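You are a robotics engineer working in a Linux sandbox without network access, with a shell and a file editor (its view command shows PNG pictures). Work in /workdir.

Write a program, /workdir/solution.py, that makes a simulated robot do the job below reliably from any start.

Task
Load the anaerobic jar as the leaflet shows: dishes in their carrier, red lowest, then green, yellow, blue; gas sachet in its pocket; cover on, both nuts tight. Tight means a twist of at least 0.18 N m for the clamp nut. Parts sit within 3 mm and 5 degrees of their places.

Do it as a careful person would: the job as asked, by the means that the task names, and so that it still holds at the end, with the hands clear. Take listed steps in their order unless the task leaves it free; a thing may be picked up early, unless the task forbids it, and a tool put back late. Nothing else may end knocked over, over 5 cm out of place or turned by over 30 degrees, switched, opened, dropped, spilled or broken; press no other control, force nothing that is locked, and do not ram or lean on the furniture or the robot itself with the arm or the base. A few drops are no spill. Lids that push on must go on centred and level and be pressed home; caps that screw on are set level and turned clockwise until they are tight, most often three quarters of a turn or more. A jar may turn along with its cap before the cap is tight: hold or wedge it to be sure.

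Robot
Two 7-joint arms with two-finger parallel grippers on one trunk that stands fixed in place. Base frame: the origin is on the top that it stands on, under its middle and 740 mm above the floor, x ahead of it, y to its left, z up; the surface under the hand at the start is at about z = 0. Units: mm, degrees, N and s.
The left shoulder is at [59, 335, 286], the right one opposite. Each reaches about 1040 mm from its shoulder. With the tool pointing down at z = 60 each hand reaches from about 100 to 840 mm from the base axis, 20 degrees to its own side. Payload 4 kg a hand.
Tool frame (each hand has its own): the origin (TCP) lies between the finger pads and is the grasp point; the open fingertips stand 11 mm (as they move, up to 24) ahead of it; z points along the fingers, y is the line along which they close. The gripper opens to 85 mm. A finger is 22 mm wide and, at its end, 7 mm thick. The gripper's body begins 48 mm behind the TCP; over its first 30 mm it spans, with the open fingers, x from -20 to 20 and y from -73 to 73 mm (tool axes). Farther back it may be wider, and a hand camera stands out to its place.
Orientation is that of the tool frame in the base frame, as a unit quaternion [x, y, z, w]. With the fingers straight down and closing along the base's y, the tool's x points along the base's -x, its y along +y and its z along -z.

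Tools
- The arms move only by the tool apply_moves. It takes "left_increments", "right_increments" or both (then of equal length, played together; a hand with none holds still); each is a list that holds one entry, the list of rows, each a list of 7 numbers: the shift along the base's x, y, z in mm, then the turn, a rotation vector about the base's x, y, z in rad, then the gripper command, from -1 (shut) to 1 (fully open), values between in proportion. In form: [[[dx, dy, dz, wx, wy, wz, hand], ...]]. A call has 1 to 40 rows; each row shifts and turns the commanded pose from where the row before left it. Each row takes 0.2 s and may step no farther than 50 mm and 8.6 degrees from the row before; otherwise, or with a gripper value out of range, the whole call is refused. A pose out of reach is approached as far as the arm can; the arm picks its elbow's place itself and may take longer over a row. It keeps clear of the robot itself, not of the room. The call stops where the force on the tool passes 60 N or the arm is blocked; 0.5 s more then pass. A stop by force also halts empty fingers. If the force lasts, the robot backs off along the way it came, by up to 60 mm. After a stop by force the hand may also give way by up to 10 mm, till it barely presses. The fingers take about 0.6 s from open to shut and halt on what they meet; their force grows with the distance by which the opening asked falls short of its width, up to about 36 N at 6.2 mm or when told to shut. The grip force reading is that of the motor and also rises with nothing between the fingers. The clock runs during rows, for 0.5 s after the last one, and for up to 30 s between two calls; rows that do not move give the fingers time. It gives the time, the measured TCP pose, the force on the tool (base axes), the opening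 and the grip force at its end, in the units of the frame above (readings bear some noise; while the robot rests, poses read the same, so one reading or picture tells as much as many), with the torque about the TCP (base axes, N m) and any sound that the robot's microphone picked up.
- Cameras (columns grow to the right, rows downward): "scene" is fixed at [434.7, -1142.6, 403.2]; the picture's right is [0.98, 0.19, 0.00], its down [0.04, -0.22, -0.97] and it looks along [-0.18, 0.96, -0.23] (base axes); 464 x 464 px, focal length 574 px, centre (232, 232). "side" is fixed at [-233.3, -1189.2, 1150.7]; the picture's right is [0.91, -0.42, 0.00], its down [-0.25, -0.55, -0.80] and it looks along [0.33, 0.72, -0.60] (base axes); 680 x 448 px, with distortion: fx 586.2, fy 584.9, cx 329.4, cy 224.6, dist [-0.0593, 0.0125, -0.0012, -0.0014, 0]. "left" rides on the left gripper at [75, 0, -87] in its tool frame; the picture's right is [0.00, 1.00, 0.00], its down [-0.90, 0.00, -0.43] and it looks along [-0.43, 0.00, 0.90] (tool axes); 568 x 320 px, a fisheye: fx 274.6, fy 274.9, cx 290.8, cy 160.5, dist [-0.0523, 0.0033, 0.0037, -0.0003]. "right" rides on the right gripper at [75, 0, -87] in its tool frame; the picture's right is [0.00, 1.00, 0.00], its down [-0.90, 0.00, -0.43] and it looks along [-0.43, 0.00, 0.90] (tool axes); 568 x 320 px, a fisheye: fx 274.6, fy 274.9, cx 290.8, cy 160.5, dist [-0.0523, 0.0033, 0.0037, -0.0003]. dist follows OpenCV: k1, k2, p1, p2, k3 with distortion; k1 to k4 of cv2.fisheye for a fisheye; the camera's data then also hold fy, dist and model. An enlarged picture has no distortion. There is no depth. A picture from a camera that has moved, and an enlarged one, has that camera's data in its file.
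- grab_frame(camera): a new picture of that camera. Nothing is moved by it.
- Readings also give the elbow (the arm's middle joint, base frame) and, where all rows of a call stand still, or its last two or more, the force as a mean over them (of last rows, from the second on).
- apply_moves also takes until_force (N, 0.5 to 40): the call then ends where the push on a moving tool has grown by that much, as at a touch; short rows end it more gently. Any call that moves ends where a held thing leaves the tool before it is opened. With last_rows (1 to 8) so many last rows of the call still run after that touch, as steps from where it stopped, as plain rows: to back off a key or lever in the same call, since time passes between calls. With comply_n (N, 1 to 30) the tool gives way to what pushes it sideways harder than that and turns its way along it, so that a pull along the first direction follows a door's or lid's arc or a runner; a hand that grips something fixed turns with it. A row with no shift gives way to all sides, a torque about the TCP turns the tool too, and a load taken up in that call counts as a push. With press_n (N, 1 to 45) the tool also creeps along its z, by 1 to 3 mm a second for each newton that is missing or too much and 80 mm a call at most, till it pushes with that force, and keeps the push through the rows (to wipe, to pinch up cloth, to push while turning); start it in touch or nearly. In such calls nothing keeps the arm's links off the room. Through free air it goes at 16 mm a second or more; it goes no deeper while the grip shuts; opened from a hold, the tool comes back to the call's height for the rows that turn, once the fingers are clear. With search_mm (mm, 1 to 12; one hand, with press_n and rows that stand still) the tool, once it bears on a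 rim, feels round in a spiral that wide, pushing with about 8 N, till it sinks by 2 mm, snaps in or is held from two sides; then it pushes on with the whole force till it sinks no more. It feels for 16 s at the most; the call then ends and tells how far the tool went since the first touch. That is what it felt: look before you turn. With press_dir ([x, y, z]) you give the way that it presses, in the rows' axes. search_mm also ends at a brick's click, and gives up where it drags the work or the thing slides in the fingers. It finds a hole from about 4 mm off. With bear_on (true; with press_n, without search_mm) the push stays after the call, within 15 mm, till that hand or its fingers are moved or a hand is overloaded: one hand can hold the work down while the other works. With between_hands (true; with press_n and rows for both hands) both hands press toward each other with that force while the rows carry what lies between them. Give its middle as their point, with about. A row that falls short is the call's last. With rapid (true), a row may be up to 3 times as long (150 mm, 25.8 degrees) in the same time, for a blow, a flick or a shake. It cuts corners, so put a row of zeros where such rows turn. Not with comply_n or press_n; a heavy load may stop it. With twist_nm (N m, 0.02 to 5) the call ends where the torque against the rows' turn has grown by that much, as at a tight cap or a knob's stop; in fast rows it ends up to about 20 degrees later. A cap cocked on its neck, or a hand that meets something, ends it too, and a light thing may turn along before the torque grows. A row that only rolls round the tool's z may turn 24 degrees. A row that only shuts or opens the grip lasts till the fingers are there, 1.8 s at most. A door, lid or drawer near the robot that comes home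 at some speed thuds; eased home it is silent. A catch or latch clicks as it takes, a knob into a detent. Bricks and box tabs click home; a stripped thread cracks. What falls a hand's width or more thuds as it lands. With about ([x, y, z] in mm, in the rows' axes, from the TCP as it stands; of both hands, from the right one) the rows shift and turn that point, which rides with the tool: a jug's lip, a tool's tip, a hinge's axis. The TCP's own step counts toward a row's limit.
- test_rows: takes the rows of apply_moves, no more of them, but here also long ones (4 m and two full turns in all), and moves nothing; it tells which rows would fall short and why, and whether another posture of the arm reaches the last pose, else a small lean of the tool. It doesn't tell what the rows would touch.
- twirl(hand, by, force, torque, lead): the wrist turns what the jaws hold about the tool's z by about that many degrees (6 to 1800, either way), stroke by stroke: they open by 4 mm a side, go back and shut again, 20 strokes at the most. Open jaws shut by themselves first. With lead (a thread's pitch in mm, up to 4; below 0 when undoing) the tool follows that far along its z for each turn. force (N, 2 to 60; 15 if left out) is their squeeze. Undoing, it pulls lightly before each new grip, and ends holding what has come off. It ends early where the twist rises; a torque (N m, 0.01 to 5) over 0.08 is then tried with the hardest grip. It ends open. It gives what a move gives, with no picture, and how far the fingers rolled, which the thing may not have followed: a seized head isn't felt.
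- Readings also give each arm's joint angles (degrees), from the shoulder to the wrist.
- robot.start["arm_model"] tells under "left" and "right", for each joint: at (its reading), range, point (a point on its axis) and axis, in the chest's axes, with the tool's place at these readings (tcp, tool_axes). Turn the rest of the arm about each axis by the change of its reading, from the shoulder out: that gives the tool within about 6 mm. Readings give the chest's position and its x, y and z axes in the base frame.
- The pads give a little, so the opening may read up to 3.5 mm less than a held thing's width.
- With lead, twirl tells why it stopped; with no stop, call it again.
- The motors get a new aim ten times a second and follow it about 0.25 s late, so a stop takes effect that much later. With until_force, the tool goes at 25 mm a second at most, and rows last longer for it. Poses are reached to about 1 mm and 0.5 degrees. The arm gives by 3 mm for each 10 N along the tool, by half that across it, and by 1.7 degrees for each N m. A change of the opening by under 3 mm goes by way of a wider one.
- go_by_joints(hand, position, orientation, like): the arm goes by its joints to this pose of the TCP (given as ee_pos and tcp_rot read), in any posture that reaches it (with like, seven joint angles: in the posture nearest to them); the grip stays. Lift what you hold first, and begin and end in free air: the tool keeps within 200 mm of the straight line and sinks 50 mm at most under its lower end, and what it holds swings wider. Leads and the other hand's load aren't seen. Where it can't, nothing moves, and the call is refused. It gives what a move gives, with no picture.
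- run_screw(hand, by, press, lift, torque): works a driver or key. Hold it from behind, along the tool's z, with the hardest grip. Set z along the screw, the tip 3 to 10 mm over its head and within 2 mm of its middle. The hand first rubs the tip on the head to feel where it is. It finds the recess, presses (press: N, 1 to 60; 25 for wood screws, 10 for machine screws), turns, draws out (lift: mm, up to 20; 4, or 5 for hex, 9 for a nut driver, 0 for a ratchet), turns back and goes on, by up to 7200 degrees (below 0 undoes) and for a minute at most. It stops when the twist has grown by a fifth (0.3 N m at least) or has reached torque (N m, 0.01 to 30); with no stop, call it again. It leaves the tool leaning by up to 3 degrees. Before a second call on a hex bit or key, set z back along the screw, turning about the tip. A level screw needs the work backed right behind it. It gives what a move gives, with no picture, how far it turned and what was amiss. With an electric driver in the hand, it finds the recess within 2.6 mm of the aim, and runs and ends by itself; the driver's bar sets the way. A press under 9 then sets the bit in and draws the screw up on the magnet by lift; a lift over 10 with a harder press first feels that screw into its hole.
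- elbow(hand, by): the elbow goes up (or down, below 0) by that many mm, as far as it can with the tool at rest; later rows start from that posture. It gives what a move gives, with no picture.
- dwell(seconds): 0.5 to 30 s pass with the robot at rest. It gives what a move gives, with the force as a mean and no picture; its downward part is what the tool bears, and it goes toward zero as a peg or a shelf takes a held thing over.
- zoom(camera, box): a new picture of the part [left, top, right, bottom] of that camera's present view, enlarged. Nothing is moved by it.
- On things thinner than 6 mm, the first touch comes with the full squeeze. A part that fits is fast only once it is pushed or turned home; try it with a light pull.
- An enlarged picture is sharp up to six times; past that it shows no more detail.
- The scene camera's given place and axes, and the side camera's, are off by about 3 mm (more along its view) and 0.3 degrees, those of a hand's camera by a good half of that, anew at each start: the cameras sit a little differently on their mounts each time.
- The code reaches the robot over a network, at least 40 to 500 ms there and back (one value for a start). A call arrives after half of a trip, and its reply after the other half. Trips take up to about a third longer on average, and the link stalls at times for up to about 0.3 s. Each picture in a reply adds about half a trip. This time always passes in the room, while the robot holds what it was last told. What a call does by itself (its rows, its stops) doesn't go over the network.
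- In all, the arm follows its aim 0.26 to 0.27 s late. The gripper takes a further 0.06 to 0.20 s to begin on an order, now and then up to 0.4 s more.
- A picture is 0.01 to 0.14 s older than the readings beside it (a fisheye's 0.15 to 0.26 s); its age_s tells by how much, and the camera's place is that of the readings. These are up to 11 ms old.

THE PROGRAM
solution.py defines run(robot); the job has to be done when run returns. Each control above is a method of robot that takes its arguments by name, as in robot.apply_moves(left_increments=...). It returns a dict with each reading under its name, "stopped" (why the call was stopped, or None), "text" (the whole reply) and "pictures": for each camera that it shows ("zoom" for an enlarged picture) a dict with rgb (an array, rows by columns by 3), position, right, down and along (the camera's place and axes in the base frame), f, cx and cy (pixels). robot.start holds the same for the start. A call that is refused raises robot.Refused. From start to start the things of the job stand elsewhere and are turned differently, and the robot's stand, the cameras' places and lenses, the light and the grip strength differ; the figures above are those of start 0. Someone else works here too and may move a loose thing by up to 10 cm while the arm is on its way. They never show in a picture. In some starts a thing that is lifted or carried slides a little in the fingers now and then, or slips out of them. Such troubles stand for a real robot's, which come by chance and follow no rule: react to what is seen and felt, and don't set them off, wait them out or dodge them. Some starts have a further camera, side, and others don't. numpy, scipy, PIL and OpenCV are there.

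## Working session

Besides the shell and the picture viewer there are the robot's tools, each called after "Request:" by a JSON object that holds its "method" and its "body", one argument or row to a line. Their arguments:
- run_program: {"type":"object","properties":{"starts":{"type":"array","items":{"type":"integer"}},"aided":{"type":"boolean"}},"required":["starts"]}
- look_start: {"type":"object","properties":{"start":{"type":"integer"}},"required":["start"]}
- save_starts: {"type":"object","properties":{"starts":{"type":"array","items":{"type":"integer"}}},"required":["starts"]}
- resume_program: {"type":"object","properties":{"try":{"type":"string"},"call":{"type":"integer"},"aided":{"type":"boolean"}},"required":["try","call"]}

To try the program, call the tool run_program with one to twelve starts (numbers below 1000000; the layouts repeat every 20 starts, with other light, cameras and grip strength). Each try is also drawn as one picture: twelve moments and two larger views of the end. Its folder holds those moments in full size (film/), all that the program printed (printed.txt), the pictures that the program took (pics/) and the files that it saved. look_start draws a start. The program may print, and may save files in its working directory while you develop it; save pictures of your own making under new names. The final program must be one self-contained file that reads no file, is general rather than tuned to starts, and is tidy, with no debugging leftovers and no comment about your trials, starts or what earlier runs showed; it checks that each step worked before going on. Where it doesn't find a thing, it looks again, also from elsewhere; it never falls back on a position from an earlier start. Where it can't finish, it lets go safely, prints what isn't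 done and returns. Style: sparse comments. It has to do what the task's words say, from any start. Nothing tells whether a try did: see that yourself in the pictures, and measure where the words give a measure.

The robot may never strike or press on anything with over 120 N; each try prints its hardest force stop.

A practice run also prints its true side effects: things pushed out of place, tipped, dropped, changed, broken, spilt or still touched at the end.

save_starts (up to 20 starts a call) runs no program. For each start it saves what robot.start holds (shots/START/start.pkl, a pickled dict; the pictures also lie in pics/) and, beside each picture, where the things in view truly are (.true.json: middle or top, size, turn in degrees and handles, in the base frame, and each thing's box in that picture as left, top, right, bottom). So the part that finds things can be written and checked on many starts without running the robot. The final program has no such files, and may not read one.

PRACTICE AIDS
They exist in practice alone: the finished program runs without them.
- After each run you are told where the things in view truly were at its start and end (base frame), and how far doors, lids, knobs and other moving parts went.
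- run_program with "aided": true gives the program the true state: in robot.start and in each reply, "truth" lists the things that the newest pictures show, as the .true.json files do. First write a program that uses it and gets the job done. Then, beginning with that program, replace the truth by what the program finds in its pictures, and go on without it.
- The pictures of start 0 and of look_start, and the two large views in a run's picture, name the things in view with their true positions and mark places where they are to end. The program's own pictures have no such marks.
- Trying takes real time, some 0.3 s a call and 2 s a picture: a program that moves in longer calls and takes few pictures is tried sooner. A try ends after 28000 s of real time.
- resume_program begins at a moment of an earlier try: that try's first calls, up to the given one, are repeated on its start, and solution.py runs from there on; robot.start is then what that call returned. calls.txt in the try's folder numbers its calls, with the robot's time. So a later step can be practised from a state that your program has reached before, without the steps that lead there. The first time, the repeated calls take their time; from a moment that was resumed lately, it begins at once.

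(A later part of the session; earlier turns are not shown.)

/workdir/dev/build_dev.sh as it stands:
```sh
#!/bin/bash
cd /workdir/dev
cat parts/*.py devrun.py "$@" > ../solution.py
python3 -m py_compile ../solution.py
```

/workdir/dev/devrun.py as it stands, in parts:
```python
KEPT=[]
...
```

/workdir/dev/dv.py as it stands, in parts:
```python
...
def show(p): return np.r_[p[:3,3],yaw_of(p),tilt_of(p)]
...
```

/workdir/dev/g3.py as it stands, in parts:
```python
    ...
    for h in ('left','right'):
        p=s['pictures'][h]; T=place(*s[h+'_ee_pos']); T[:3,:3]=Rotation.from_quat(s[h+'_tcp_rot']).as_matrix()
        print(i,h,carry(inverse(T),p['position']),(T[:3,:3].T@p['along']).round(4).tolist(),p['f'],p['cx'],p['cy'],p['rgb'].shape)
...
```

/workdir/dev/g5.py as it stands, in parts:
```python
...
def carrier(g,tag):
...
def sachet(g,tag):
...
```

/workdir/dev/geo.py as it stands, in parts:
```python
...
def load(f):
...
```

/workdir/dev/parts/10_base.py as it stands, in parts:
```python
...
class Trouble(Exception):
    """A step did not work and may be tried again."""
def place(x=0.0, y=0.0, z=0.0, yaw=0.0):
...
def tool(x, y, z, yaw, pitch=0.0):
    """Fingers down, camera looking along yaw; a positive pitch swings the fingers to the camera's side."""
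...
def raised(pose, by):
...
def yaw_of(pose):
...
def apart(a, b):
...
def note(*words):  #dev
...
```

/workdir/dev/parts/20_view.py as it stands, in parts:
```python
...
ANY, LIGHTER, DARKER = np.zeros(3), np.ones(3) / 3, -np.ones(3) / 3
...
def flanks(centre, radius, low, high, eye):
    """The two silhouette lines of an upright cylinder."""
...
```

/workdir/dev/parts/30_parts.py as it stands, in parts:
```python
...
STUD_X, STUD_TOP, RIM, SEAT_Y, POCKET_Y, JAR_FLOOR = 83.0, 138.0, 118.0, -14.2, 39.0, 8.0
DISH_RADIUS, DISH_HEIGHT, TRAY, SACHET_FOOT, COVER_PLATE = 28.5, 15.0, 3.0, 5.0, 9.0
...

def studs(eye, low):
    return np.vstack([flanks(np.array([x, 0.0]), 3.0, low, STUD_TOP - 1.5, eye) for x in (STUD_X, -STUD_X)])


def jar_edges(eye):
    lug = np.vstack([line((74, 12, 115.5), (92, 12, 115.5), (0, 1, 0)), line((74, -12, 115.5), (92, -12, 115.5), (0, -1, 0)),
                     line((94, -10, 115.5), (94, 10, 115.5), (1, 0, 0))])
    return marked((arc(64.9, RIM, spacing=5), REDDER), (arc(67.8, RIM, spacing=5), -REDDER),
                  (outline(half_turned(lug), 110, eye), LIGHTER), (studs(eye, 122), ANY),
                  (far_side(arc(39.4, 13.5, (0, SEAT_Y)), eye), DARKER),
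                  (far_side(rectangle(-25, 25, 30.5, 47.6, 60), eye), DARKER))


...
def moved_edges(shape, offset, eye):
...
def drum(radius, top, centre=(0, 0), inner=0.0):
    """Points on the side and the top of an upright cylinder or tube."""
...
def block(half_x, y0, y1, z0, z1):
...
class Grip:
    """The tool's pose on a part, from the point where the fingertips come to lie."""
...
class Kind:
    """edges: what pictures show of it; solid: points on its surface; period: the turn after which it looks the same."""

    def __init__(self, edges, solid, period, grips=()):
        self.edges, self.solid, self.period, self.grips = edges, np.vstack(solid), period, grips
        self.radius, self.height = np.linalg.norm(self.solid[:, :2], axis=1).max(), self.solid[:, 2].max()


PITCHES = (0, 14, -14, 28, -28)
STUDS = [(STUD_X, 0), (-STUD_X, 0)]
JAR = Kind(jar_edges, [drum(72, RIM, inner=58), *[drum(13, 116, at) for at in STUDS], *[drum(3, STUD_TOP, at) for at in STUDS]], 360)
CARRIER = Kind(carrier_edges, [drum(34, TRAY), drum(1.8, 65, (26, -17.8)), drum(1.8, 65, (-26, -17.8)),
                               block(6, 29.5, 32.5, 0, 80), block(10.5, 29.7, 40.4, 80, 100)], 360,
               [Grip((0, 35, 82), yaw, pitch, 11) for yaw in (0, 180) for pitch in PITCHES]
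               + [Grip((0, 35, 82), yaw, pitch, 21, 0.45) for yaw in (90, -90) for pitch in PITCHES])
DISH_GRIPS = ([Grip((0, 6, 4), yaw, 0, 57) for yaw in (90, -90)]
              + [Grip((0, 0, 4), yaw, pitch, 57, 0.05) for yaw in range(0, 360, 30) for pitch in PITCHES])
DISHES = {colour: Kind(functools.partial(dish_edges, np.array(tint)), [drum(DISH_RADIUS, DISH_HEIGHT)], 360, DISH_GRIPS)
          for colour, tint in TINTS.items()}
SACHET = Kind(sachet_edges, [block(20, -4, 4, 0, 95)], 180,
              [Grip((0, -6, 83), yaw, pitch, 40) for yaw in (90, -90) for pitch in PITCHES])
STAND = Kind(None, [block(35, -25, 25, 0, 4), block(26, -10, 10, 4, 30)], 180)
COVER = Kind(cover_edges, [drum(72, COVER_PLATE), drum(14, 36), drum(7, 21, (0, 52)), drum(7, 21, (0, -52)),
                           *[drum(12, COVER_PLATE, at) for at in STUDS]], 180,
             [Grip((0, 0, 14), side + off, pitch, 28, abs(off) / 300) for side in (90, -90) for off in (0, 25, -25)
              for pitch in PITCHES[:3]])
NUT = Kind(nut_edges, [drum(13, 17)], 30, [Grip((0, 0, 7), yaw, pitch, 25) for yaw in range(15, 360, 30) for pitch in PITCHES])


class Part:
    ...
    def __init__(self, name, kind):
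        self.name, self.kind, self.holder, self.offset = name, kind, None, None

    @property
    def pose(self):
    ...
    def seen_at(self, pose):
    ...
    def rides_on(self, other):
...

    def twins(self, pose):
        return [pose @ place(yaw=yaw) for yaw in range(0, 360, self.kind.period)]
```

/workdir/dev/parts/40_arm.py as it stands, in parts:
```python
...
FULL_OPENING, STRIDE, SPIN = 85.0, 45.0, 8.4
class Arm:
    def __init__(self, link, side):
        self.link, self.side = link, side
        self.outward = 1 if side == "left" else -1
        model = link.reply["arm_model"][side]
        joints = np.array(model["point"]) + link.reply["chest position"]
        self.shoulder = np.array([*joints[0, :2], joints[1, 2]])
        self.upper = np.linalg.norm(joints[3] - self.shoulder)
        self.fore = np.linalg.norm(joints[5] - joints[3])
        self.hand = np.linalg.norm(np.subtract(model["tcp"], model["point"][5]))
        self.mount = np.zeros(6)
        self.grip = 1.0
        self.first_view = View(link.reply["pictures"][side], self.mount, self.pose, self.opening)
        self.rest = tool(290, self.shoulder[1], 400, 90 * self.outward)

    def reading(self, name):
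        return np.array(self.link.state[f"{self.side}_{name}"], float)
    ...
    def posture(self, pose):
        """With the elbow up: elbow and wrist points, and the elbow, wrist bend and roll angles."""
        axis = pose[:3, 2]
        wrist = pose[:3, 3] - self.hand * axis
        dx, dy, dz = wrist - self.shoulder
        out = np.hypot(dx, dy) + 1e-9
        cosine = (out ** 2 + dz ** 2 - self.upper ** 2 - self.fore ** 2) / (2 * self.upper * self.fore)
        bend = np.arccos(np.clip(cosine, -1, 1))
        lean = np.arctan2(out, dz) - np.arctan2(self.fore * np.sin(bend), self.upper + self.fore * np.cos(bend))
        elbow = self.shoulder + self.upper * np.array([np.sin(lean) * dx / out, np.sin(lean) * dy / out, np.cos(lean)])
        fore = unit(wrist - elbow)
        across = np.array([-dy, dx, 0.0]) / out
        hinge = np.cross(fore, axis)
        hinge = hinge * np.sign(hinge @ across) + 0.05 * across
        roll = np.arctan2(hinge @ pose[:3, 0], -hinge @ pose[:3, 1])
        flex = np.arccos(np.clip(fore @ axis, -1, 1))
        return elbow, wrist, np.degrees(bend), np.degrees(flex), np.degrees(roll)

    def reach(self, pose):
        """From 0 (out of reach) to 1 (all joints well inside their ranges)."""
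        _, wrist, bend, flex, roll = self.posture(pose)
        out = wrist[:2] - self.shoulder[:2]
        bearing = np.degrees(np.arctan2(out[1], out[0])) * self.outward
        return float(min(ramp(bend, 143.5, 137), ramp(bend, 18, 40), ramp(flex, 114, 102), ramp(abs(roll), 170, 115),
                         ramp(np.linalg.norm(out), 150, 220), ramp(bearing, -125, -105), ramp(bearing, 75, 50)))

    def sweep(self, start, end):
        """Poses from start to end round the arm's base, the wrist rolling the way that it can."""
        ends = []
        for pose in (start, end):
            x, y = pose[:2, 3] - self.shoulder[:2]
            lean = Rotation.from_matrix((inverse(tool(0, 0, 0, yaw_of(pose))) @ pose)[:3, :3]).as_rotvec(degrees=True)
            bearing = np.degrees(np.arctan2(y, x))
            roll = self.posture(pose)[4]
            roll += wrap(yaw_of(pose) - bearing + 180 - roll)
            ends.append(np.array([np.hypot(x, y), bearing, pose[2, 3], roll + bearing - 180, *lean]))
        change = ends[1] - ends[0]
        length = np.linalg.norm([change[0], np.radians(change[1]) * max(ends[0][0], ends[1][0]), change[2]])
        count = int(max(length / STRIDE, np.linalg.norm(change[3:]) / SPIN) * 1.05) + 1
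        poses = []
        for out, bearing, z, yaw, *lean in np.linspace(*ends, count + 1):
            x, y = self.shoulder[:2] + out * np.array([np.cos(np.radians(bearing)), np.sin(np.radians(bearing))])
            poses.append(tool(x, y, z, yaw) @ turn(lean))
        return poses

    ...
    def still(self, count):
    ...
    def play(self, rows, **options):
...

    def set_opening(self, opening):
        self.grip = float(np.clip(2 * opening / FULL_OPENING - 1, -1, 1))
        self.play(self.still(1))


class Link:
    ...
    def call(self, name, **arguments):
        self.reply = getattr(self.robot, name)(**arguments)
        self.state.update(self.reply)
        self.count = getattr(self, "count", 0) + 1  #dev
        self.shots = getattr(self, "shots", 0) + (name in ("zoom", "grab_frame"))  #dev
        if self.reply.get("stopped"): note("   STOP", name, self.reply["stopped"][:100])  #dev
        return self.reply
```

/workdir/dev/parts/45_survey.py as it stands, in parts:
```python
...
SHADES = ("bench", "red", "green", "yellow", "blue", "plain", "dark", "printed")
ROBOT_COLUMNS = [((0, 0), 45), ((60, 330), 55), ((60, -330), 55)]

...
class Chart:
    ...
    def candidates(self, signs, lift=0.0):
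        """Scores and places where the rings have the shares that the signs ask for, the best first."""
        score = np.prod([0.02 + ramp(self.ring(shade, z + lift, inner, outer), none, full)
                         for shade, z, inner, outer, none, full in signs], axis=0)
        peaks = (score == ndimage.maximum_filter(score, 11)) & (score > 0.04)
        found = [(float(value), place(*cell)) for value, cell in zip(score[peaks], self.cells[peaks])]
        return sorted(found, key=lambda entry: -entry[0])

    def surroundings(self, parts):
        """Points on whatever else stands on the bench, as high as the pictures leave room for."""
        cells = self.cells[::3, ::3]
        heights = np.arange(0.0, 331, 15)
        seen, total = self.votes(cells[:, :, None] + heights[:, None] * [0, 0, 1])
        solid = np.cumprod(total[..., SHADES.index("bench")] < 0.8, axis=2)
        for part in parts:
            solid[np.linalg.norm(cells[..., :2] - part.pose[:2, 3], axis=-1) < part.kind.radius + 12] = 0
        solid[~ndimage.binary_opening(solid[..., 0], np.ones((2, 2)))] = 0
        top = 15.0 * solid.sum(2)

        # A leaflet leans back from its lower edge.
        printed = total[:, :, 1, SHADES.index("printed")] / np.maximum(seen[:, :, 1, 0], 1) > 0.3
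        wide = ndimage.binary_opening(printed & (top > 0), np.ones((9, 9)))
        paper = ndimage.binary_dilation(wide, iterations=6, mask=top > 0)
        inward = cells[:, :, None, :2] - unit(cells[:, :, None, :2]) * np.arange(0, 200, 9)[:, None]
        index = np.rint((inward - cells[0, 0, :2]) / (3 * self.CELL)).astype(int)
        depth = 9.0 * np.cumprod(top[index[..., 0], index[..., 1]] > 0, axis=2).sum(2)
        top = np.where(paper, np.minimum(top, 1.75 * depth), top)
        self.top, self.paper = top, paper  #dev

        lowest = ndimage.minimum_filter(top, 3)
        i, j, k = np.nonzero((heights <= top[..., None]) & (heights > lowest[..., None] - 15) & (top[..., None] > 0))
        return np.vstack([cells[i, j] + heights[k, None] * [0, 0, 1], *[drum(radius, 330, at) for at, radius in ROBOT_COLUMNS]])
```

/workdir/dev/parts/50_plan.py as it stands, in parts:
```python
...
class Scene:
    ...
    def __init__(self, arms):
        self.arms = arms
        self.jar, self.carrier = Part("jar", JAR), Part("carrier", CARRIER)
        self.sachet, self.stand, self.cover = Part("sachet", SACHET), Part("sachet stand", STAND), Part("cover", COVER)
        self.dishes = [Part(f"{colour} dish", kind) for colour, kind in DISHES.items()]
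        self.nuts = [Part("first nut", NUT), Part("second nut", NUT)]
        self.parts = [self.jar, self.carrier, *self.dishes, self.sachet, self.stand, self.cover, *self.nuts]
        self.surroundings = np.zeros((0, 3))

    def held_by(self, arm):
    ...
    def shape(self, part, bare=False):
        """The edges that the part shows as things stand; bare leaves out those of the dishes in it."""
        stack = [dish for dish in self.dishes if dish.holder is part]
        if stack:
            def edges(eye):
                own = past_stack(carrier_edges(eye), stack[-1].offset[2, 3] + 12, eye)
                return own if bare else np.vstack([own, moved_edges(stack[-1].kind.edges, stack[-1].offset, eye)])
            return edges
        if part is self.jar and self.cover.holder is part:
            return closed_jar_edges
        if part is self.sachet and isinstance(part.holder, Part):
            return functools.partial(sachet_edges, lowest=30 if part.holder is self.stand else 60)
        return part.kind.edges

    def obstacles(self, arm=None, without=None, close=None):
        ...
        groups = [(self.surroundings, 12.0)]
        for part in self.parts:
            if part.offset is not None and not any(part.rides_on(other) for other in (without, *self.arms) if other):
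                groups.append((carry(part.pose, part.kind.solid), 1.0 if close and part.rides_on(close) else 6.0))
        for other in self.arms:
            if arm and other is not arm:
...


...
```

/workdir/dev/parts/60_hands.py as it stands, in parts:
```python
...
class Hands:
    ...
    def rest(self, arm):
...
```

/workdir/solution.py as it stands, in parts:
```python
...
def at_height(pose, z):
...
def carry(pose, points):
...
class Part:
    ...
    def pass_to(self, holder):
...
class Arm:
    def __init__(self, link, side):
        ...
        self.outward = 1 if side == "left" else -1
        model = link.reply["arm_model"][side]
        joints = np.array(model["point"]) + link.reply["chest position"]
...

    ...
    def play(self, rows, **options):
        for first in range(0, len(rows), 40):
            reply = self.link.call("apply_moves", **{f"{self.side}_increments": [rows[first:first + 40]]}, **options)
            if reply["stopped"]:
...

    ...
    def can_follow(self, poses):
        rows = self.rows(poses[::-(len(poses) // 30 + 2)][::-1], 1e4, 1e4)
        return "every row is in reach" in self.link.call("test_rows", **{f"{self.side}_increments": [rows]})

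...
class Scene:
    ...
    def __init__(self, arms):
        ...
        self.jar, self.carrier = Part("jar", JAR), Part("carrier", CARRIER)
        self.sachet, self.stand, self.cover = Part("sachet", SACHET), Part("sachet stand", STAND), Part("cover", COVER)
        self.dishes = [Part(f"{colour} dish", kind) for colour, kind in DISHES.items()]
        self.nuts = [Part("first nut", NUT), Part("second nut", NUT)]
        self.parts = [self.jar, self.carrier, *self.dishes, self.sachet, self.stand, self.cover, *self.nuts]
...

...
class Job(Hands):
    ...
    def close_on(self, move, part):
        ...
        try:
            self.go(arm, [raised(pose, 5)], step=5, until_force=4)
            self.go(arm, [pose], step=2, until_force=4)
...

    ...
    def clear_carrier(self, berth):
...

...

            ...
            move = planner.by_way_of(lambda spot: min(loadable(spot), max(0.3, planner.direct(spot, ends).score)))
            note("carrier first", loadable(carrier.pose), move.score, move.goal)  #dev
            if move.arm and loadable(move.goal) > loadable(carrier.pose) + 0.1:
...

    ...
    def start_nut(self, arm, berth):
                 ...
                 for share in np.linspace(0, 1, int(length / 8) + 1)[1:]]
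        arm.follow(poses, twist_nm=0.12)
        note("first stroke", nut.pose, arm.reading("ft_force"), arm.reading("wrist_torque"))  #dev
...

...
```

```bash
cd /workdir/dev; cat > ed.py <<'E'
def sub(f,*pairs):
    s=open(f).read()
    for a,b in pairs:
        if s.count(a)!=1: print('MISS',f,s.count(a),repr(a[:90])); continue
        s=s.replace(a,b)
    open(f,'w').write(s)
E
python3 - <<'E'
from ed import sub
sub('parts/30_parts.py',
('''def studs(eye, low):
    return np.vstack([flanks(np.array([x, 0.0]), 3.0, low, STUD_TOP - 1.5, eye) for x in (STUD_X, -STUD_X)])


def jar_edges(eye):
''','''def jar_edges(eye):
    studs = np.vstack([flanks(np.array([x, 0.0]), 3.0, 122, STUD_TOP - 1.5, eye) for x in (STUD_X, -STUD_X)])
'''),
('(studs(eye, 122), ANY)','(studs, ANY)'),
('''    """edges: what pictures show of it; solid: points on its surface; period: the turn after which it looks the same."""

    def __init__(self, edges, solid, period, grips=()):
        self.edges, self.solid, self.period, self.grips = edges, np.vstack(solid), period, grips
''','''    """A sort of part.

    edges: what close pictures show of it; solid: points on its surface; period: the turn after which it
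    looks the same; signs: rings (shade, z, inner and outer radius, bad and good share) that wide pictures show.
    """

    def __init__(self, edges, solid, period, signs=(), grips=()):
        self.edges, self.solid, self.period, self.signs, self.grips = edges, np.vstack(solid), period, signs, grips
'''),
('''JAR = Kind(jar_edges, [drum(72, RIM, inner=58), *[drum(13, 116, at) for at in STUDS], *[drum(3, STUD_TOP, at) for at in STUDS]], 360)
''','''JAR = Kind(jar_edges, [drum(72, RIM, inner=58), *[drum(13, 116, at) for at in STUDS],
                       *[drum(3, STUD_TOP, at) for at in STUDS]], 360,
           [("red", RIM, 64, 69, 0.05, 0.5), ("red", RIM, 50, 58, 0.25, 0), ("plain", JAR_FLOOR, 0, 55, 0, 0.5)])
'''),
('''block(10.5, 29.7, 40.4, 80, 100)], 360,
''','''block(10.5, 29.7, 40.4, 80, 100)], 360,
               [("plain", TRAY, 0, 32, 0.3, 1), ("dark", TRAY, 0, 30, 0.9, 0.2), ("bench", 0, 39, 47, 0.2, 0.9),
                ("dark", 92, 29, 41, -0.02, 0.06)],
'''),
('''[drum(DISH_RADIUS, DISH_HEIGHT)], 360, DISH_GRIPS)
''','''[drum(DISH_RADIUS, DISH_HEIGHT)], 360,
                       [(colour, 13, 0, 27, 0.03, 0.9), ("bench", 13, 36, 44, 0.1, 0.9)], DISH_GRIPS)
'''),
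('''[block(20, -4, 4, 0, 95)], 180,
''','''[block(20, -4, 4, 0, 95)], 180,
              [("dark", 4, 0, 28, 0.1, 0.7), ("bench", 0, 48, 58, 0.2, 0.9), ("bench", 70, 0, 6, 0.7, 0.1)],
'''),
('''for at in STUDS]], 180,
''','''for at in STUDS]], 180,
             [("plain", COVER_PLATE, 20, 68, 0.4, 1), ("dark", 30, 0, 12, 0, 0.7), ("bench", COVER_PLATE, 80, 90, 0, 0.9)],
'''),
('''NUT = Kind(nut_edges, [drum(13, 17)], 30, [Grip((0, 0, 7), yaw, pitch, 25) for yaw in range(15, 360, 30) for pitch in PITCHES])
''','''NUT = Kind(nut_edges, [drum(13, 17)], 30, [("red", 15, 0, 12, 0.1, 0.9), ("bench", 15, 19, 28, 0.1, 0.8)],
           [Grip((0, 0, 7), yaw, pitch, 25) for yaw in range(15, 360, 30) for pitch in PITCHES])
'''),
('''        self.name, self.kind, self.holder, self.offset = name, kind, None, None
''','''        self.name, self.kind, self.holder, self.offset = name, kind, None, None
        self.grip, self.lost, self.seated, self.failures = None, True, False, 0
'''),
('''    def twins(self, pose):''','''    def root(self):
        return self.holder.root() if isinstance(self.holder, Part) else self

    def twins(self, pose):'''),
)
sub('parts/45_survey.py',
('''        return sorted(found, key=lambda entry: -entry[0])
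''','''        found = [entry for entry in found if all(apart(entry[1], place(*at)) > radius + 12 for at, radius in ROBOT_COLUMNS)]
        return sorted(found, key=lambda entry: -entry[0])
'''),
('''total[..., SHADES.index("bench")] < 0.8, axis=2)''','''total[..., SHADES.index("bench")] < np.maximum(0.8, 0.3 * seen[..., 0]), axis=2)'''),
('((0, 0), 45), ((60, 330), 55), ((60, -330), 55)','((0, 0), 45), ((60, 332), 55), ((60, -332), 55)'),
)
sub('parts/40_arm.py',
('''        return elbow, wrist, np.degrees(bend), np.degrees(flex), np.degrees(roll)
''','''        return elbow, wrist, *np.degrees([lean, bend, flex, roll])

    def roll(self, pose):
        return self.posture(pose)[-1]
'''),
('''elbow and wrist points, and the elbow, wrist bend and roll angles."""''','''the elbow and wrist points; the angles of shoulder, elbow, wrist and roll."""'''),
('_, wrist, bend, flex, roll = self.posture(pose)','_, wrist, _, bend, flex, roll = self.posture(pose)'),
('roll = self.posture(pose)[4]','roll = self.roll(pose)'),
('''        self.rest = tool(290, self.shoulder[1], 400, 90 * self.outward)
''','''        self.rest = tool(290, self.shoulder[1], 400, 90 * self.outward)
        self.calibrated = False
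'''),
('''    def set_opening(self, opening):
        self.grip = float(np.clip(2 * opening / FULL_OPENING - 1, -1, 1))
        self.play(self.still(1))
''','''    def ask_opening(self, opening):
        self.grip = float(np.clip(2 * opening / FULL_OPENING - 1, -1, 1))

    def set_opening(self, opening):
        self.ask_opening(opening)
        self.play(self.still(1))

    def spin(self, by, step, sink=0.0, **options):
        """Rolls the upright tool clockwise by so many degrees; returns why it stopped short, if it did."""
        count = max(1, int(np.ceil(abs(by) / step)))
        return self.play([[0.0, 0.0, -sink / count, 0.0, 0.0, -float(np.radians(by)) / count, self.grip]] * count, **options)

    def unwind(self):
        """Goes to the rest pose by the joints, into the posture with the elbow up."""
        _, _, lean, bend, flex, roll = self.posture(self.rest)
        self.link.call("go_by_joints", hand=self.side, position=self.rest[:3, 3].tolist(),
                       orientation=Rotation.from_matrix(self.rest[:3, :3]).as_quat().tolist(),
                       like=[0.0, float(lean), 0.0, float(bend), 0.0, float(flex), float(-self.outward * roll)])
'''),
('''        self.reply = getattr(self.robot, name)(**arguments)
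''','''        try:
            self.reply = getattr(self.robot, name)(**arguments)
        except self.robot.Refused as refusal:
            raise Trouble(f"{name} was refused: {refusal}") from None
'''),
('''        if self.reply.get("stopped"): note("   STOP", name, self.reply["stopped"][:100])  #dev
''','''        if self.reply.get("stopped"): note("   STOP", name, self.reply["stopped"][:110])  #dev
        for k in self.reply:  #dev
            if "sound" in k or "heard" in k: note("   SOUND", k, self.reply[k])  #dev
'''),
)
sub('parts/50_plan.py',
('''        self.parts = [self.jar, self.carrier, *self.dishes, self.sachet, self.stand, self.cover, *self.nuts]
        self.surroundings = np.zeros((0, 3))
''','''        self.parts = [self.jar, self.cover, *self.dishes, *self.nuts, self.carrier, self.stand, self.sachet]
        self.sachet.holder, self.sachet.offset, self.sachet.lost = self.stand, place(z=SACHET_FOOT), False
        self.surroundings = np.zeros((0, 3))

    def riders(self, part):
        return [other for other in self.parts if other.holder is part]

    def placed(self):
        """The parts that stand somewhere known and are in no hand."""
        return [part for part in self.parts if part.root().holder is None and part.root().offset is not None]

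    def note_place(self, part, pose):
        if part.holder is self.stand:
            self.stand.offset = place(*pose[:2, 3], 0, yaw_of(pose))
        part.seen_at(pose)

    def signs(self, part):
        """How the part looks from afar with what lies on it, and how far that is raised."""
        if part is self.stand:
            return SACHET.signs[:3 if self.riders(part) else 2], 0.0
        tops = [other for other in self.riders(part) if other is self.cover or other in self.dishes]
        return (tops[-1].kind.signs, tops[-1].offset[2, 3]) if tops else (part.kind.signs, 0.0)
'''),
('''        if part is self.jar and self.cover.holder is part:
            return closed_jar_edges
''','''        if part is self.jar and self.cover.holder is part and self.cover.seated:
            nuts = [nut for nut in self.nuts if nut.holder is part]
            ears = [x for x, _ in STUDS if all(nut.offset[0, 3] * x < 0 for nut in nuts)]

            def edges(eye):
                cover = moved_edges(functools.partial(cover_edges, ears=ears), place(z=RIM), eye)
                return np.vstack([cover, *[moved_edges(nut_edges, nut.offset, eye)[::3] for nut in nuts]])
            return edges
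'''),
('''        for part in self.parts:
            if part.offset is not None and not any(part.rides_on(other) for other in (without, *self.arms) if other):
''','''        for part in self.placed():
            if not (without and part.rides_on(without)):
'''),
)
E
./build_dev.sh; python3 s1.py ../runs/013_* | cut -c1-250 | head -3
```

```text
20 jar 0.93/4 !0.11 | cove 1.01/4 !0.62[372.  60.] | carr 0.76/2 !0.40[ 192. -216.] | sach 0.93/3 !0.27 | nut1 0.86/2,0.92/3 !0.81[ 585. -495.] | red 0.64/4 !0.41[252. 249.] | gree 0.76/4 | yell 0.88/3 !0.40[ 318. -414.] | blue 0.61/10 12066 1.8
22 jar 1.02/1 | cove 0.89/3 !0.66[381. -72.] | carr 1.05/2 !0.40[ 237. -273.] | sach 0.98/3 !0.19 | nut1 0.91/1,0.95/1 !0.51[144.   6.] | red 0.61/5 !0.40[ 171. -213.] | gree 0.38/1 | yell 1.02/2 !0.39[ 321. -531.] | blue 0.82/3 12727 1.7
23 jar 0.94/3 | cove 0.99/2 !0.65[351. -33.] | carr 0.79/1 !0.40[ 162. -345.] | sach 1.01/6 !0.19 | nut1 0.66/4,0.89/2 !0.50[ 717. -531.] | red 1.02/1 !0.40[156.  72.] | gree 1.04/3 | yell 0.81/5 !0.38[ 318. -510.] | blue 0.94/4 12255 1.7
```

```bash
cd /workdir/dev; cat > mock.py <<'E'
import sys,pickle,json,os,time,random,numpy as np
from scipy.spatial.transform import Rotation as R
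os.makedirs(f'/tmp/mock{os.getpid()}',exist_ok=True); os.chdir(f'/tmp/mock{os.getpid()}')
G={}; exec(compile(open('/workdir/solution.py').read(),'solution.py','exec'),G)
globals().update({k:G[k] for k in 'place inverse apart yaw_of carry drum Part at_height'.split()})
TRUTH=json.load(open('/workdir/dev/truth.json')); CHAOS=float(os.environ.get('CHAOS',0))
NAMES={'jar':'jar','carrier':'carrier','red dish':'red','green dish':'green','yellow dish':'yellow','blue dish':'blue','sachet stand':'sachet','cover':'cover','first nut':'nut1','second nut':'nut2'}
W=dict(dish=56.2,carrier=10.9,sachet=39.9,cover=27.9,nut=26)
class Hand:
    def __init__(s,m,side): s.m,s.side=m,side
    @property
    def pose(s):
        T=np.eye(4); T[:3,3]=s.m.s[s.side+'_ee_pos']; T[:3,:3]=R.from_quat(s.m.s[s.side+'_tcp_rot']).as_matrix(); return T
class Mock:
    class Refused(Exception): pass
    def __init__(s,i):
        s.start=pickle.load(open(f'/workdir/shots/{i%20}/start.pkl','rb')); s.s={k:v for k,v in s.start.items() if k not in('pictures','arm_model')}; s.pics=0; s.T=T=TRUTH[str(i%20)]
        s.w=G['Scene']([]); s.by={p.name:p for p in s.w.parts}; s.hands={k:Hand(s,k) for k in('left','right')}; s.rng=random.Random(i); s.thread={}; s.events=[]
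        for n,k in NAMES.items(): s.by[n].offset=place(*T[k][:2],0,T[k][2])
    def support(s,p):
        w=s.w; P=p.pose; best=(0,None)
        if p in w.dishes and apart(P,w.carrier.pose)<9: best=(w.carrier.pose[2,3]+3+15*len(w.riders(w.carrier)),w.carrier)
        if p is w.sachet and apart(P,w.stand.pose)<5: best=(5,w.stand)
        if apart(P,w.jar.pose)<90: best=(136.3 if p in w.nuts else 118 if p is w.cover else 8,w.jar)
        return best
    def drop(s,p):
        z,h=s.support(p); P=p.pose; p.holder=None; p.offset=place(*P[:2,3],z,yaw_of(P)); p.pass_to(h)
        if p in s.w.nuts and h: s.thread[p]=133.5; p.offset[2,3]=133.5
    def apply_moves(s,**k):
        stop=None
        for side,h in s.hands.items():
            rows=k.get(side+'_increments',[[]])[0]; assert len(rows)<=40
            for r in rows:
                assert np.linalg.norm(r[:3])<=50 and np.degrees(np.linalg.norm(r[3:6]))<=(24 if not any(r[:2]) else 8.6) and abs(r[6])<=1,r
                s.s[side+'_ee_pos']=list(np.add(s.s[side+'_ee_pos'],r[:3])); s.s[side+'_tcp_rot']=list((R.from_rotvec(r[3:6])*R.from_quat(s.s[side+'_tcp_rot'])).as_quat())
                s.s['time']+=max(0.2,np.linalg.norm(r[:3])/25 if 'until_force' in k else 0); s.s[side+'_wrist_torque']=[0,0,0]
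                p=next((p for p in s.w.parts if p.holder is h),None)
                if r[6]>-1:
                    s.s[side+'_width']=(r[6]+1)*42.5
                    if p: s.drop(p)
                elif not p:
                    c=[q for q in s.w.parts if q.kind.grips and min(np.linalg.norm((q.pose@g.pose-h.pose)[:3,3]) for g in q.kind.grips[:12])<13]
                    s.s[side+'_width']=W[c[-1].name.split()[-1]] if c else 0
                    if c and c[-1] in s.thread:
                        n=c[-1]; s.thread[n]+=np.degrees(r[5])/360; n.offset=at_height(n.offset@place(yaw=np.degrees(r[5])),max(127,s.thread[n])); tq=max(0,127-s.thread[n])*2; s.s[side+'_wrist_torque']=[0,0,tq]
                        if tq>k.get('twist_nm',9): stop='twist'; break
                    elif c: c[-1].pass_to(h)
                elif r[2]<0 and 'until_force' in k and p.pose[2,3]<s.support(p)[0]:
                    s.s[side+'_ee_pos'][2]+=s.support(p)[0]-p.pose[2,3]; stop='force'; break
                elif r[2]>10 and p is not s.w.sachet and s.rng.random()<CHAOS*0.04 and s.support(p)[1] is None:
                    s.drop(p); s.s[side+'_width']=0; stop='left'; s.events.append('slip '+p.name); break
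            if len(rows)>8 and s.rng.random()<CHAOS*0.02:
                p=s.rng.choice([p for p in s.w.parts if p.holder is None])
                for _ in range(30):
                    P=place(s.rng.uniform(-70,70),s.rng.uniform(-70,70))@p.pose@place(yaw=s.rng.uniform(-30,30))
                    if 120<P[0,3]<470 and abs(P[1,3])<300 and all(apart(P,q.pose)>q.kind.radius+p.kind.radius+25 for q in s.w.parts if q is not p and q.holder is None): p.offset=P; s.events.append('moved '+p.name); break
        s.s['time']+=0.8; return s.reply(stop)
    def reply(s,stop=None):
        for a in s.job.arms: s.s[a.side+'_elbow']=a.posture(s.hands[a.side].pose)[0]
        return dict(s.s,stopped=stop)
    def go_by_joints(s,hand,position,orientation,like): s.s[hand+'_ee_pos']=position; s.s[hand+'_tcp_rot']=orientation; s.s['time']+=4; return s.reply()
    def test_rows(s,**k): return {'every row is in reach':1}
    def zoom(s,camera,box=(0,0,5,5)):
        s.pics+=1; assert 0<=box[0]<box[2]<=568 and 0<=box[1]<box[3]<=320,box
        T=s.hands[camera].pose; p=dict(rgb=np.zeros((8,8,3)),position=T[:3,:3]@[75,0,-87]+T[:3,3],right=T[:3,1],down=T[:3,:3]@[-.9024,0,-.4309],along=T[:3,:3]@[-.4309,0,.9024],f=300,cx=284,cy=284)
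        return {'pictures':{'zoom':p,camera:p}}
    grab_frame=zoom
def match(self,view,part,spread,turned,free=None,bare=False):
    for q in m.w.parts:
        if q.kind is part.kind and np.linalg.norm((q.pose-part.pose)[:3,3])<spread+3:
            P=min(q.twins(q.pose),key=lambda t:abs(G['wrap'](yaw_of(t)-yaw_of(part.pose))))
            if abs(G['wrap'](yaw_of(P)-yaw_of(part.pose)))<turned+6: self.scene.note_place(part,P); return True
    return False
class Chart:
    def __init__(s,v): pass
    def candidates(s,signs,lift=0): return [(1.0,place(*p.pose[:2,3]+[2,-3])) for p in m.w.parts if p.kind.signs and p.kind.signs[0]==signs[0] and abs(p.pose[2,3]-lift)<6]
    def surroundings(s,parts):
        pts=[drum(r,330,at) for at,r in G['ROBOT_COLUMNS']]
        if 'leaflet' in m.T: pts.append(carry(place(*m.T['leaflet'][:2],0,m.T['leaflet'][2]),[(x,-99+150*t,15+265*t) for x in np.arange(-215,216,10) for t in np.linspace(0,1,30)]))
        return np.vstack(pts)
G['Hands'].match=match; G['Chart']=Chart; G['fit']=lambda v,e,p,*a,**k:(p,0.9); G['keep']=lambda *a:0
init=G['Job'].__init__
def ini(self,robot): init(self,robot); robot.job=self
G['Job'].__init__=ini
for i in map(int,sys.argv[1:]):
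    m=Mock(i); t=time.time(); print('==',i); G['run'](m); L=open('log.txt').read(); os.system(f'cp log.txt /tmp/mocklog{i}.txt')
    ok=all(d.holder is m.w.carrier and abs(yaw_of(d.offset))<3 for d in m.w.dishes) and all(p.holder is m.w.jar for p in (m.w.carrier,m.w.sachet,m.w.cover,*m.w.nuts)) and all(v<126.9 for v in m.thread.values())
    print('  ',ok,round(m.s['time']),'s',m.pics,'pics',m.job.link.count,'calls',L.count('detour'),'detours',L.count('carrier first'),round(time.time()-t),m.events)
E
timeout 550 python3 mock.py 3 0 2>&1 | tail -30
```

```text
  File "solution.py", line 1500, in finish_nut
    turned = self.tighten(nut, arm)
  File "solution.py", line 1449, in tighten
    note("stroke", round(height, 1), "turned", round(turned), "snug" * snug, arm.pose, arm.opening, arm.reading("ft_force"), arm.reading("wrist_torque"), "q7", 
                                                              ~~~~~~~^~~~~~
TypeError: can't multiply sequence by non-int of type 'numpy.bool'
   False 446 s 56 pics 289 calls 0 detours 0 4 []
== 0
Traceback (most recent call last):
  File "solution.py", line 1569, in run
    try: _run(robot)
         ~~~~^^^^^^^
  File "solution.py", line 1555, in run
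    undone = Job(robot).work()
  File "solution.py", line 1542, in work
    if not self.advance():
           ~~~~~~~~~~~~^^
  File "solution.py", line 1476, in advance
    self.fill(berth)
    ~~~~~~~~~^^^^^^^
  File "solution.py", line 1492, in fill
    self.finish_nut(part, arm)
    ~~~~~~~~~~~~~~~^^^^^^^^^^^
  File "solution.py", line 1500, in finish_nut
    turned = self.tighten(nut, arm)
  File "solution.py", line 1449, in tighten
    note("stroke", round(height, 1), "turned", round(turned), "snug" * snug, arm.pose, arm.opening, arm.reading("ft_force"), arm.reading("wrist_torque"), "q7", 
                                                              ~~~~~~~^~~~~~
TypeError: can't multiply sequence by non-int of type 'numpy.bool'
   False 495 s 62 pics 330 calls 3 detours 0 6 []
```

```bash
cd /workdir/dev; sed -i 's/"snug" \* snug/"snug" * bool(snug)/' parts/70_job.py; ./build_dev.sh; timeout 570 python3 mock.py $(seq 0 19) 2>&1 | cut -c1-150 | grep -v "is loaded" | paste -sd' ' | sed 's/== /\n/g' | cut -c1-330
```

```text
0    True 756 s 70 pics 480 calls 3 detours 0 7 [] 
1    True 738 s 68 pics 464 calls 2 detours 0 7 [] 
2    True 780 s 70 pics 494 calls 3 detours 0 7 [] 
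3    True 714 s 64 pics 442 calls 0 detours 0 3 [] 
4    True 748 s 68 pics 473 calls 2 detours 0 5 [] 
5    True 726 s 68 pics 464 calls 2 detours 0 6 [] 
6    True 763 s 70 pics 481 calls 2 detours 1 8 [] 
7    True 776 s 70 pics 485 calls 3 detours 0 8 [] 
8    True 774 s 70 pics 489 calls 3 detours 0 5 [] 
9    True 732 s 66 pics 461 calls 1 detours 0 5 [] 
10    True 730 s 66 pics 461 calls 1 detours 0 4 [] 
11    True 797 s 70 pics 494 calls 3 detours 0 7 [] 
12    True 720 s 66 pics 457 calls 1 detours 0 6 [] 
13    True 783 s 72 pics 500 calls 4 detours 0 8 [] 
14    True 742 s 66 pics 466 calls 0 detours 1 9 [] 
15    True 797 s 70 pics 491 calls 3 detours 0 8 [] 
16    True 692 s 64 pics 437 calls 0 detours 0 4 [] 
17    True 814 s 72 pics 506 calls 4 detours 0 8 [] 
18    True 697 s 66 pics 449 calls 1 detours 0 4 [] 
19    True 684 s 64 pics 437 calls 0 detours 0 4 []
```

Request:
{"method": "run_program", "body": {
  "starts": [15],
  "aided": true
}}

```text
start 15: the program ran to its end; ended at 595 s after 380 calls; force stops 0; side effects: none; picture: runs/014_start15/film.png
truly, at the start (base frame, mm): anaerobic jar middle [381.0, 25.0, 69.0], turned 112.0 degrees; dish carrier middle [331.0, 423.0, 50.0], turned 180.0 degrees; culture dish middle [507.0, 219.0, 8.0], turned -23.0 degrees; culture dish middle [292.0, 224.0, 8.0], turned -54.0 degrees; culture dish middle [219.0, 44.0, 8.0], turned 61.0 degrees; culture dish middle [164.0, 166.0, 8.0], turned -114.0 degrees; gas sachet middle [168.0, -191.0, 53.0], turned -58.0 degrees; jar cover middle [383.0, -237.0, 18.0], turned 27.0 degrees; clamp nut middle [220.0, 255.0, 9.0], turned 16.0 degrees; clamp nut middle [148.0, -51.0, 9.0], turned -97.0 degrees; jar leaflet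 middle [672.0, 14.0, 133.0], turned -90.0 degrees; sachet stand middle [168.0, -191.0, 15.0], turned -58.0 degrees
truly, at the end (base frame, mm): anaerobic jar middle [380.0, 25.0, 69.0], turned 112.0 degrees; dish carrier middle [390.0, 29.0, 58.0], turned 113.0 degrees; culture dish middle [393.0, 30.0, 19.0], turned 112.0 degrees; culture dish middle [393.0, 31.0, 33.0], turned 112.0 degrees; culture dish middle [392.0, 30.0, 48.0], turned 113.0 degrees; culture dish middle [393.0, 30.0, 63.0], turned 113.0 degrees; gas sachet middle [342.0, 11.0, 56.0], turned 112.0 degrees; jar cover middle [383.0, -237.0, 18.0], turned 27.0 degrees; clamp nut middle [220.0, 255.0, 9.0], turned 16.0 degrees; clamp nut middle [148.0, -51.0, 9.0], turned -97.0 degrees; float bell middle [320.0, -410.0, 18.0], turned -90.0 degrees; silicone bung middle [240.0, -490.0, 16.0], turned -90.0 degrees; sachet stand middle [168.0, -191.0, 15.0], turned -58.0 degrees
Trying again: the red dish slipped out of the fingers.
Trying again: the sachet did not come to its seat.
Trying again: the sachet did not come to its seat.
Trying again: the sachet did not come to its seat.
Trying again: the sachet did not come to its seat.
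Trying again: the sachet does not sit right.
Trying again: no grip takes the sachet to its place.
Trying again: no grip takes the sachet to its place.
Trying again: no grip takes the sachet to its place.
Trying again: no grip takes the sachet to its place.
Trying again: no grip takes the sachet to its place.
Trying again: no grip takes the sachet to its place.
Trying again: no grip takes the sachet to its place.
Trying again: no grip takes the sachet to its place.
Trying again: no grip takes the sachet to its place.
Trying again: no grip takes the sachet to its place.
Not done: the sachet is not in its place; the cover is not in its place; the first nut is not in its place; the second nut is not in its place; the first nut is
```

```bash
cd /workdir/runs/014_start15; grep -vE " at \[|lower" log.txt | cut -c1-175 | sed -n '1,75p'
```

```text
[3 9s] unwound [290.3, 329.8, 399.8, 90.16, 0.16] [1.4, -11.6, 1.3, 99.5, 0.3, 92.0, 89.6]
[4 12s] unwound [290.2, -330.2, 400.3, -90.16, 0.11] [0.8, -11.6, 1.0, 99.5, 0.2, 92.1, 90.0]
[30 42s] guesses jar [(0.95, [381.0, 27.0]), (0.18, [531.0, -540.0]), (0.13, [585.0, -429.0])]
[30 42s] guesses cover [(0.97, [384.0, -234.0]), (0.12, [600.0, -366.0]), (0.06, [615.0, -108.0])]
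[30 42s] guesses red dish [(1.04, [501.0, 219.0]), (1.04, [501.0, 222.0]), (1.04, [504.0, 216.0])]
[30 42s] guesses green dish [(1.04, [294.0, 225.0])]
[30 42s] guesses yellow dish [(1.04, [222.0, 45.0]), (0.44, [318.0, -417.0])]
[30 42s] guesses blue dish [(0.91, [168.0, 168.0])]
[30 42s] guesses first nut [(1.04, [144.0, -48.0]), (1.04, [147.0, -54.0]), (1.04, [147.0, -51.0])]
[30 42s] guesses second nut [(1.04, [219.0, 255.0]), (1.04, [219.0, 258.0]), (1.04, [219.0, 261.0])]
[30 42s] guesses carrier [(0.73, [333.0, 426.0]), (0.29, [600.0, -168.0]), (0.27, [237.0, -498.0])]
[30 42s] guesses sachet stand [(1.04, [174.0, -192.0]), (0.08, [252.0, -471.0])]
[33 46s] match cover pic 9 [385.69, -238.06, 0.0, 27.15, 0.0] share 0.72 [0.31, 0.72, 0.38, 0.38] was [384.0, -234.0, 0.0, 0.0, 0.0]
[33 46s]     truth [383.0, -237.0, 18.0] 27.0 0 [0.0, 36.0]
[36 51s] match sachet pic 10 [170.66, -189.07, 5.0, -58.88, 0.0] share 0.86 [0.13, 0.85, 0.86, 0.38] was [174.0, -192.0, 5.0, -0.0, 0.0]
[36 51s]     truth [168.0, -191.0, 53.0] -58.0 0 [5.0, 100.0]
[39 54s] match first nut pic 11 [149.04, -49.28, 0.0, -7.37, 0.0] share 0.99 [0.38, 0.99, 0.99, 0.96] was [144.0, -48.0, 0.0, 0.0, 0.0]
[39 54s]     truth [148.0, -51.0, 9.0] -97.0 0 [0.0, 17.0]
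[42 57s] match yellow dish pic 12 [220.29, 46.23, 0.0, 61.37, 0.0] share 0.99 [0.64, 0.99, 0.69, 0.68] was [222.0, 45.0, 0.0, 0.0, 0.0]
[42 57s]     truth [219.0, 44.0, 8.0] 61.0 0 [0.0, 15.0]
[45 60s] match jar pic 13 [381.69, 27.52, 0.0, 112.36, 0.0] share 0.58 [0.32, 0.58, 0.49, 0.37] was [381.0, 27.0, 0.0, 0.0, 0.0]
[45 60s]     truth [381.0, 25.0, 69.0] 112.0 0 [0.0, 138.0]
[50 69s] match red dish pic 14 [506.18, 218.73, 0.0, -22.54, 0.0] share 1.0 [0.4, 1.0, 1.0, 0.68] was [501.0, 219.0, 0.0, 0.0, 0.0]
[50 69s]     truth [507.0, 219.0, 8.0] -23.0 0 [0.0, 15.0]
[53 73s] match green dish pic 15 [292.03, 222.83, 0.0, -54.34, 0.0] share 1.0 [0.66, 1.0, 0.69, 0.68] was [294.0, 225.0, 0.0, 0.0, 0.0]
[53 73s]     truth [292.0, 224.0, 8.0] -54.0 0 [0.0, 15.0]
[56 76s] match second nut pic 16 [219.52, 254.59, 0.0, -14.32, 0.0] share 0.99 [0.67, 0.99, 0.97, 0.67] was [219.0, 255.0, 0.0, 0.0, 0.0]
[56 76s]     truth [220.0, 255.0, 9.0] 16.0 0 [0.0, 17.0]
[59 79s] match blue dish pic 17 [164.11, 165.27, 0.0, -113.97, 0.0] share 1.0 [0.21, 1.0, 1.0, 0.69] was [168.0, 168.0, 0.0, 0.0, 0.0]
[59 79s]     truth [164.0, 166.0, 8.0] -114.0 0 [0.0, 15.0]
[62 83s] match carrier pic 18 [330.46, 425.04, 0.0, 179.78, 0.0] share 0.89 [0.46, 0.86, 0.6, 0.89] was [333.0, 426.0, 0.0, 0.0, 0.0]
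[62 83s]     truth [331.0, 423.0, 50.0] 180.0 0 [0.0, 100.0]
[65 89s] match jar pic 19 [379.82, 25.45, -0.72, 111.69, 0.0] share 0.99 [0.99, 0.99, 0.28, 0.22] was [381.69, 27.52, 0.0, 112.36, 0.0]
[65 89s]     truth [381.0, 25.0, 69.0] 112.0 0 [0.0, 138.0]
[68 94s] match jar pic 20 [380.4, 24.51, -0.5, 111.68, 0.0] share 0.96 [0.95, 0.96, 0.95, 0.2] was [379.82, 25.45, 0.0, 111.69, 0.0]
[68 94s]     truth [381.0, 25.0, 69.0] 112.0 0 [0.0, 138.0]
[71 98s] match jar pic 21 [381.0, 25.27, -0.63, 111.69, 0.0] share 0.94 [0.94, 0.94, 0.28, 0.27] was [380.4, 24.51, 0.0, 111.68, 0.0]
[71 98s]     truth [381.0, 25.0, 69.0] 112.0 0 [0.0, 138.0]
[71 98s] calibrated left [-0.03, 0.85, -0.32, 0.0, -0.01, 0.0] [380.38, 25.08, 0.0, 111.69, 0.0] 0.95
[76 108s] match jar pic 22 [379.75, 21.82, 1.13, 112.01, 0.0] share 0.91 [0.91, 0.91, 0.59, 0.63] was [380.38, 25.08, 0.0, 111.69, 0.0]
[76 108s]     truth [381.0, 25.0, 69.0] 112.0 0 [0.0, 138.0]
[79 112s] match jar pic 23 [378.33, 27.01, 1.23, 112.1, 0.0] share 0.76 [0.26, 0.76, 0.28, 0.6] was [379.75, 21.82, 0.0, 112.01, 0.0]
[79 112s]     truth [381.0, 25.0, 69.0] 112.0 0 [0.0, 138.0]
[82 117s] match jar pic 24 [383.52, 25.85, 1.45, 111.97, 0.0] share 0.88 [0.75, 0.88, 0.29, 0.71] was [378.33, 27.01, 0.0, 112.1, 0.0]
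[82 117s]     truth [381.0, 25.0, 69.0] 112.0 0 [0.0, 138.0]
[82 117s] calibrated right [1.43, 2.39, 1.93, 0.25, 0.21, 0.07] [380.49, 24.9, 0.0, 111.94, 0.0] 0.94
[82 117s] plan red dish 0.85 ('left', 0)
[89 129s] match red dish pic 25 [506.7, 219.81, 0.0, -22.76, 0.0] share 1.0 [1.0, 1.0, 1.0, 0.49] was [506.18, 218.73, 0.0, -22.54, 0.0]
[89 129s]     truth [507.0, 219.0, 8.0] -23.0 0 [0.0, 15.0]
[93 135s] closed 56.2 [-1.2, 0.2, -0.5] 23.0 [509.3, 225.5, 23.9, 67.0, 0.26]
[96 140s]    STOP apply_moves stopped in row 16 (left hand): the held thing left the tool; the commanded pose is now the measured one
[96 140s]    SOUND heard thud
Trying again: the red dish slipped out of the fingers.
[124 175s] guesses jar [(0.97, [381.0, 24.0]), (0.15, [525.0, -540.0]), (0.09, [642.0, -522.0])]
[124 175s] guesses cover [(0.97, [384.0, -234.0]), (0.04, [612.0, -111.0]), (0.02, [639.0, -330.0])]
[124 175s] guesses red dish [(1.04, [486.0, 246.0]), (1.04, [486.0, 249.0]), (1.04, [486.0, 252.0])]
[124 175s] guesses green dish [(1.04, [291.0, 222.0]), (1.04, [291.0, 225.0]), (1.04, [294.0, 219.0])]
[124 175s] guesses yellow dish [(1.04, [219.0, 42.0]), (1.04, [219.0, 45.0]), (1.04, [219.0, 48.0])]
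[124 175s] guesses blue dish [(0.91, [168.0, 168.0]), (0.04, [717.0, 564.0])]
[124 175s] guesses first nut [(1.04, [144.0, -54.0]), (1.04, [144.0, -51.0]), (1.04, [144.0, -48.0])]
[124 175s] guesses second nut [(1.04, [216.0, 255.0]), (1.04, [216.0, 258.0]), (1.04, [219.0, 252.0])]
[124 175s] guesses carrier [(0.72, [330.0, 426.0]), (0.14, [237.0, -501.0]), (0.13, [594.0, -168.0])]
[124 175s] guesses sachet stand [(1.01, [174.0, -195.0]), (0.06, [252.0, -474.0])]
[129 185s] match red dish pic 34 [490.58, 249.78, 0.0, 29.83, 0.0] share 1.0 [0.26, 1.0, 0.68, 0.68] was [486.0, 246.0, 0.0, 0.0, 0.0]
[129 185s]     truth [491.0, 250.0, 8.0] 30.0 0 [0.0, 15.0]
[129 185s] plan red dish 0.85 ('left', 0)
[132 189s] match red dish pic 35 [490.78, 249.89, 0.0, 29.88, 0.0] share 1.0 [1.0, 1.0, 0.59, 1.0] was [490.58, 249.78, 0.0, 29.83, 0.0]
[132 189s]     truth [491.0, 250.0, 8.0] 30.0 0 [0.0, 15.0]
[136 195s] closed 56.3 [-0.1, -0.5, -0.2] 22.8 [488.2, 254.6, 24.4, 119.74, 0.34]
[140 202s] match carrier pic 36 [330.88, 425.87, 0.0, 179.75, 0.0] share 0.92 [0.92, 0.92, 0.59, 0.27] was [330.46, 425.04, 0.0, 179.78, 0.0]
[140 202s]     truth [331.0, 423.0, 50.0] 180.0 0 [0.0, 100.0]
[145 209s]     truth [331.0, 432.0, 122.0] -180.0 0 [114.0, 129.0]
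[145 209s] in hand red dish pic 37 moved [-0.65, -0.31, 0.4] [0.04, -0.05, -0.14] share 1.0
[156 225s]    STOP apply_moves stopped in row 5 (left hand): the force on the tool changed by as much as was asked; the commanded pose now li
[156 225s] left red dish -0.41
```

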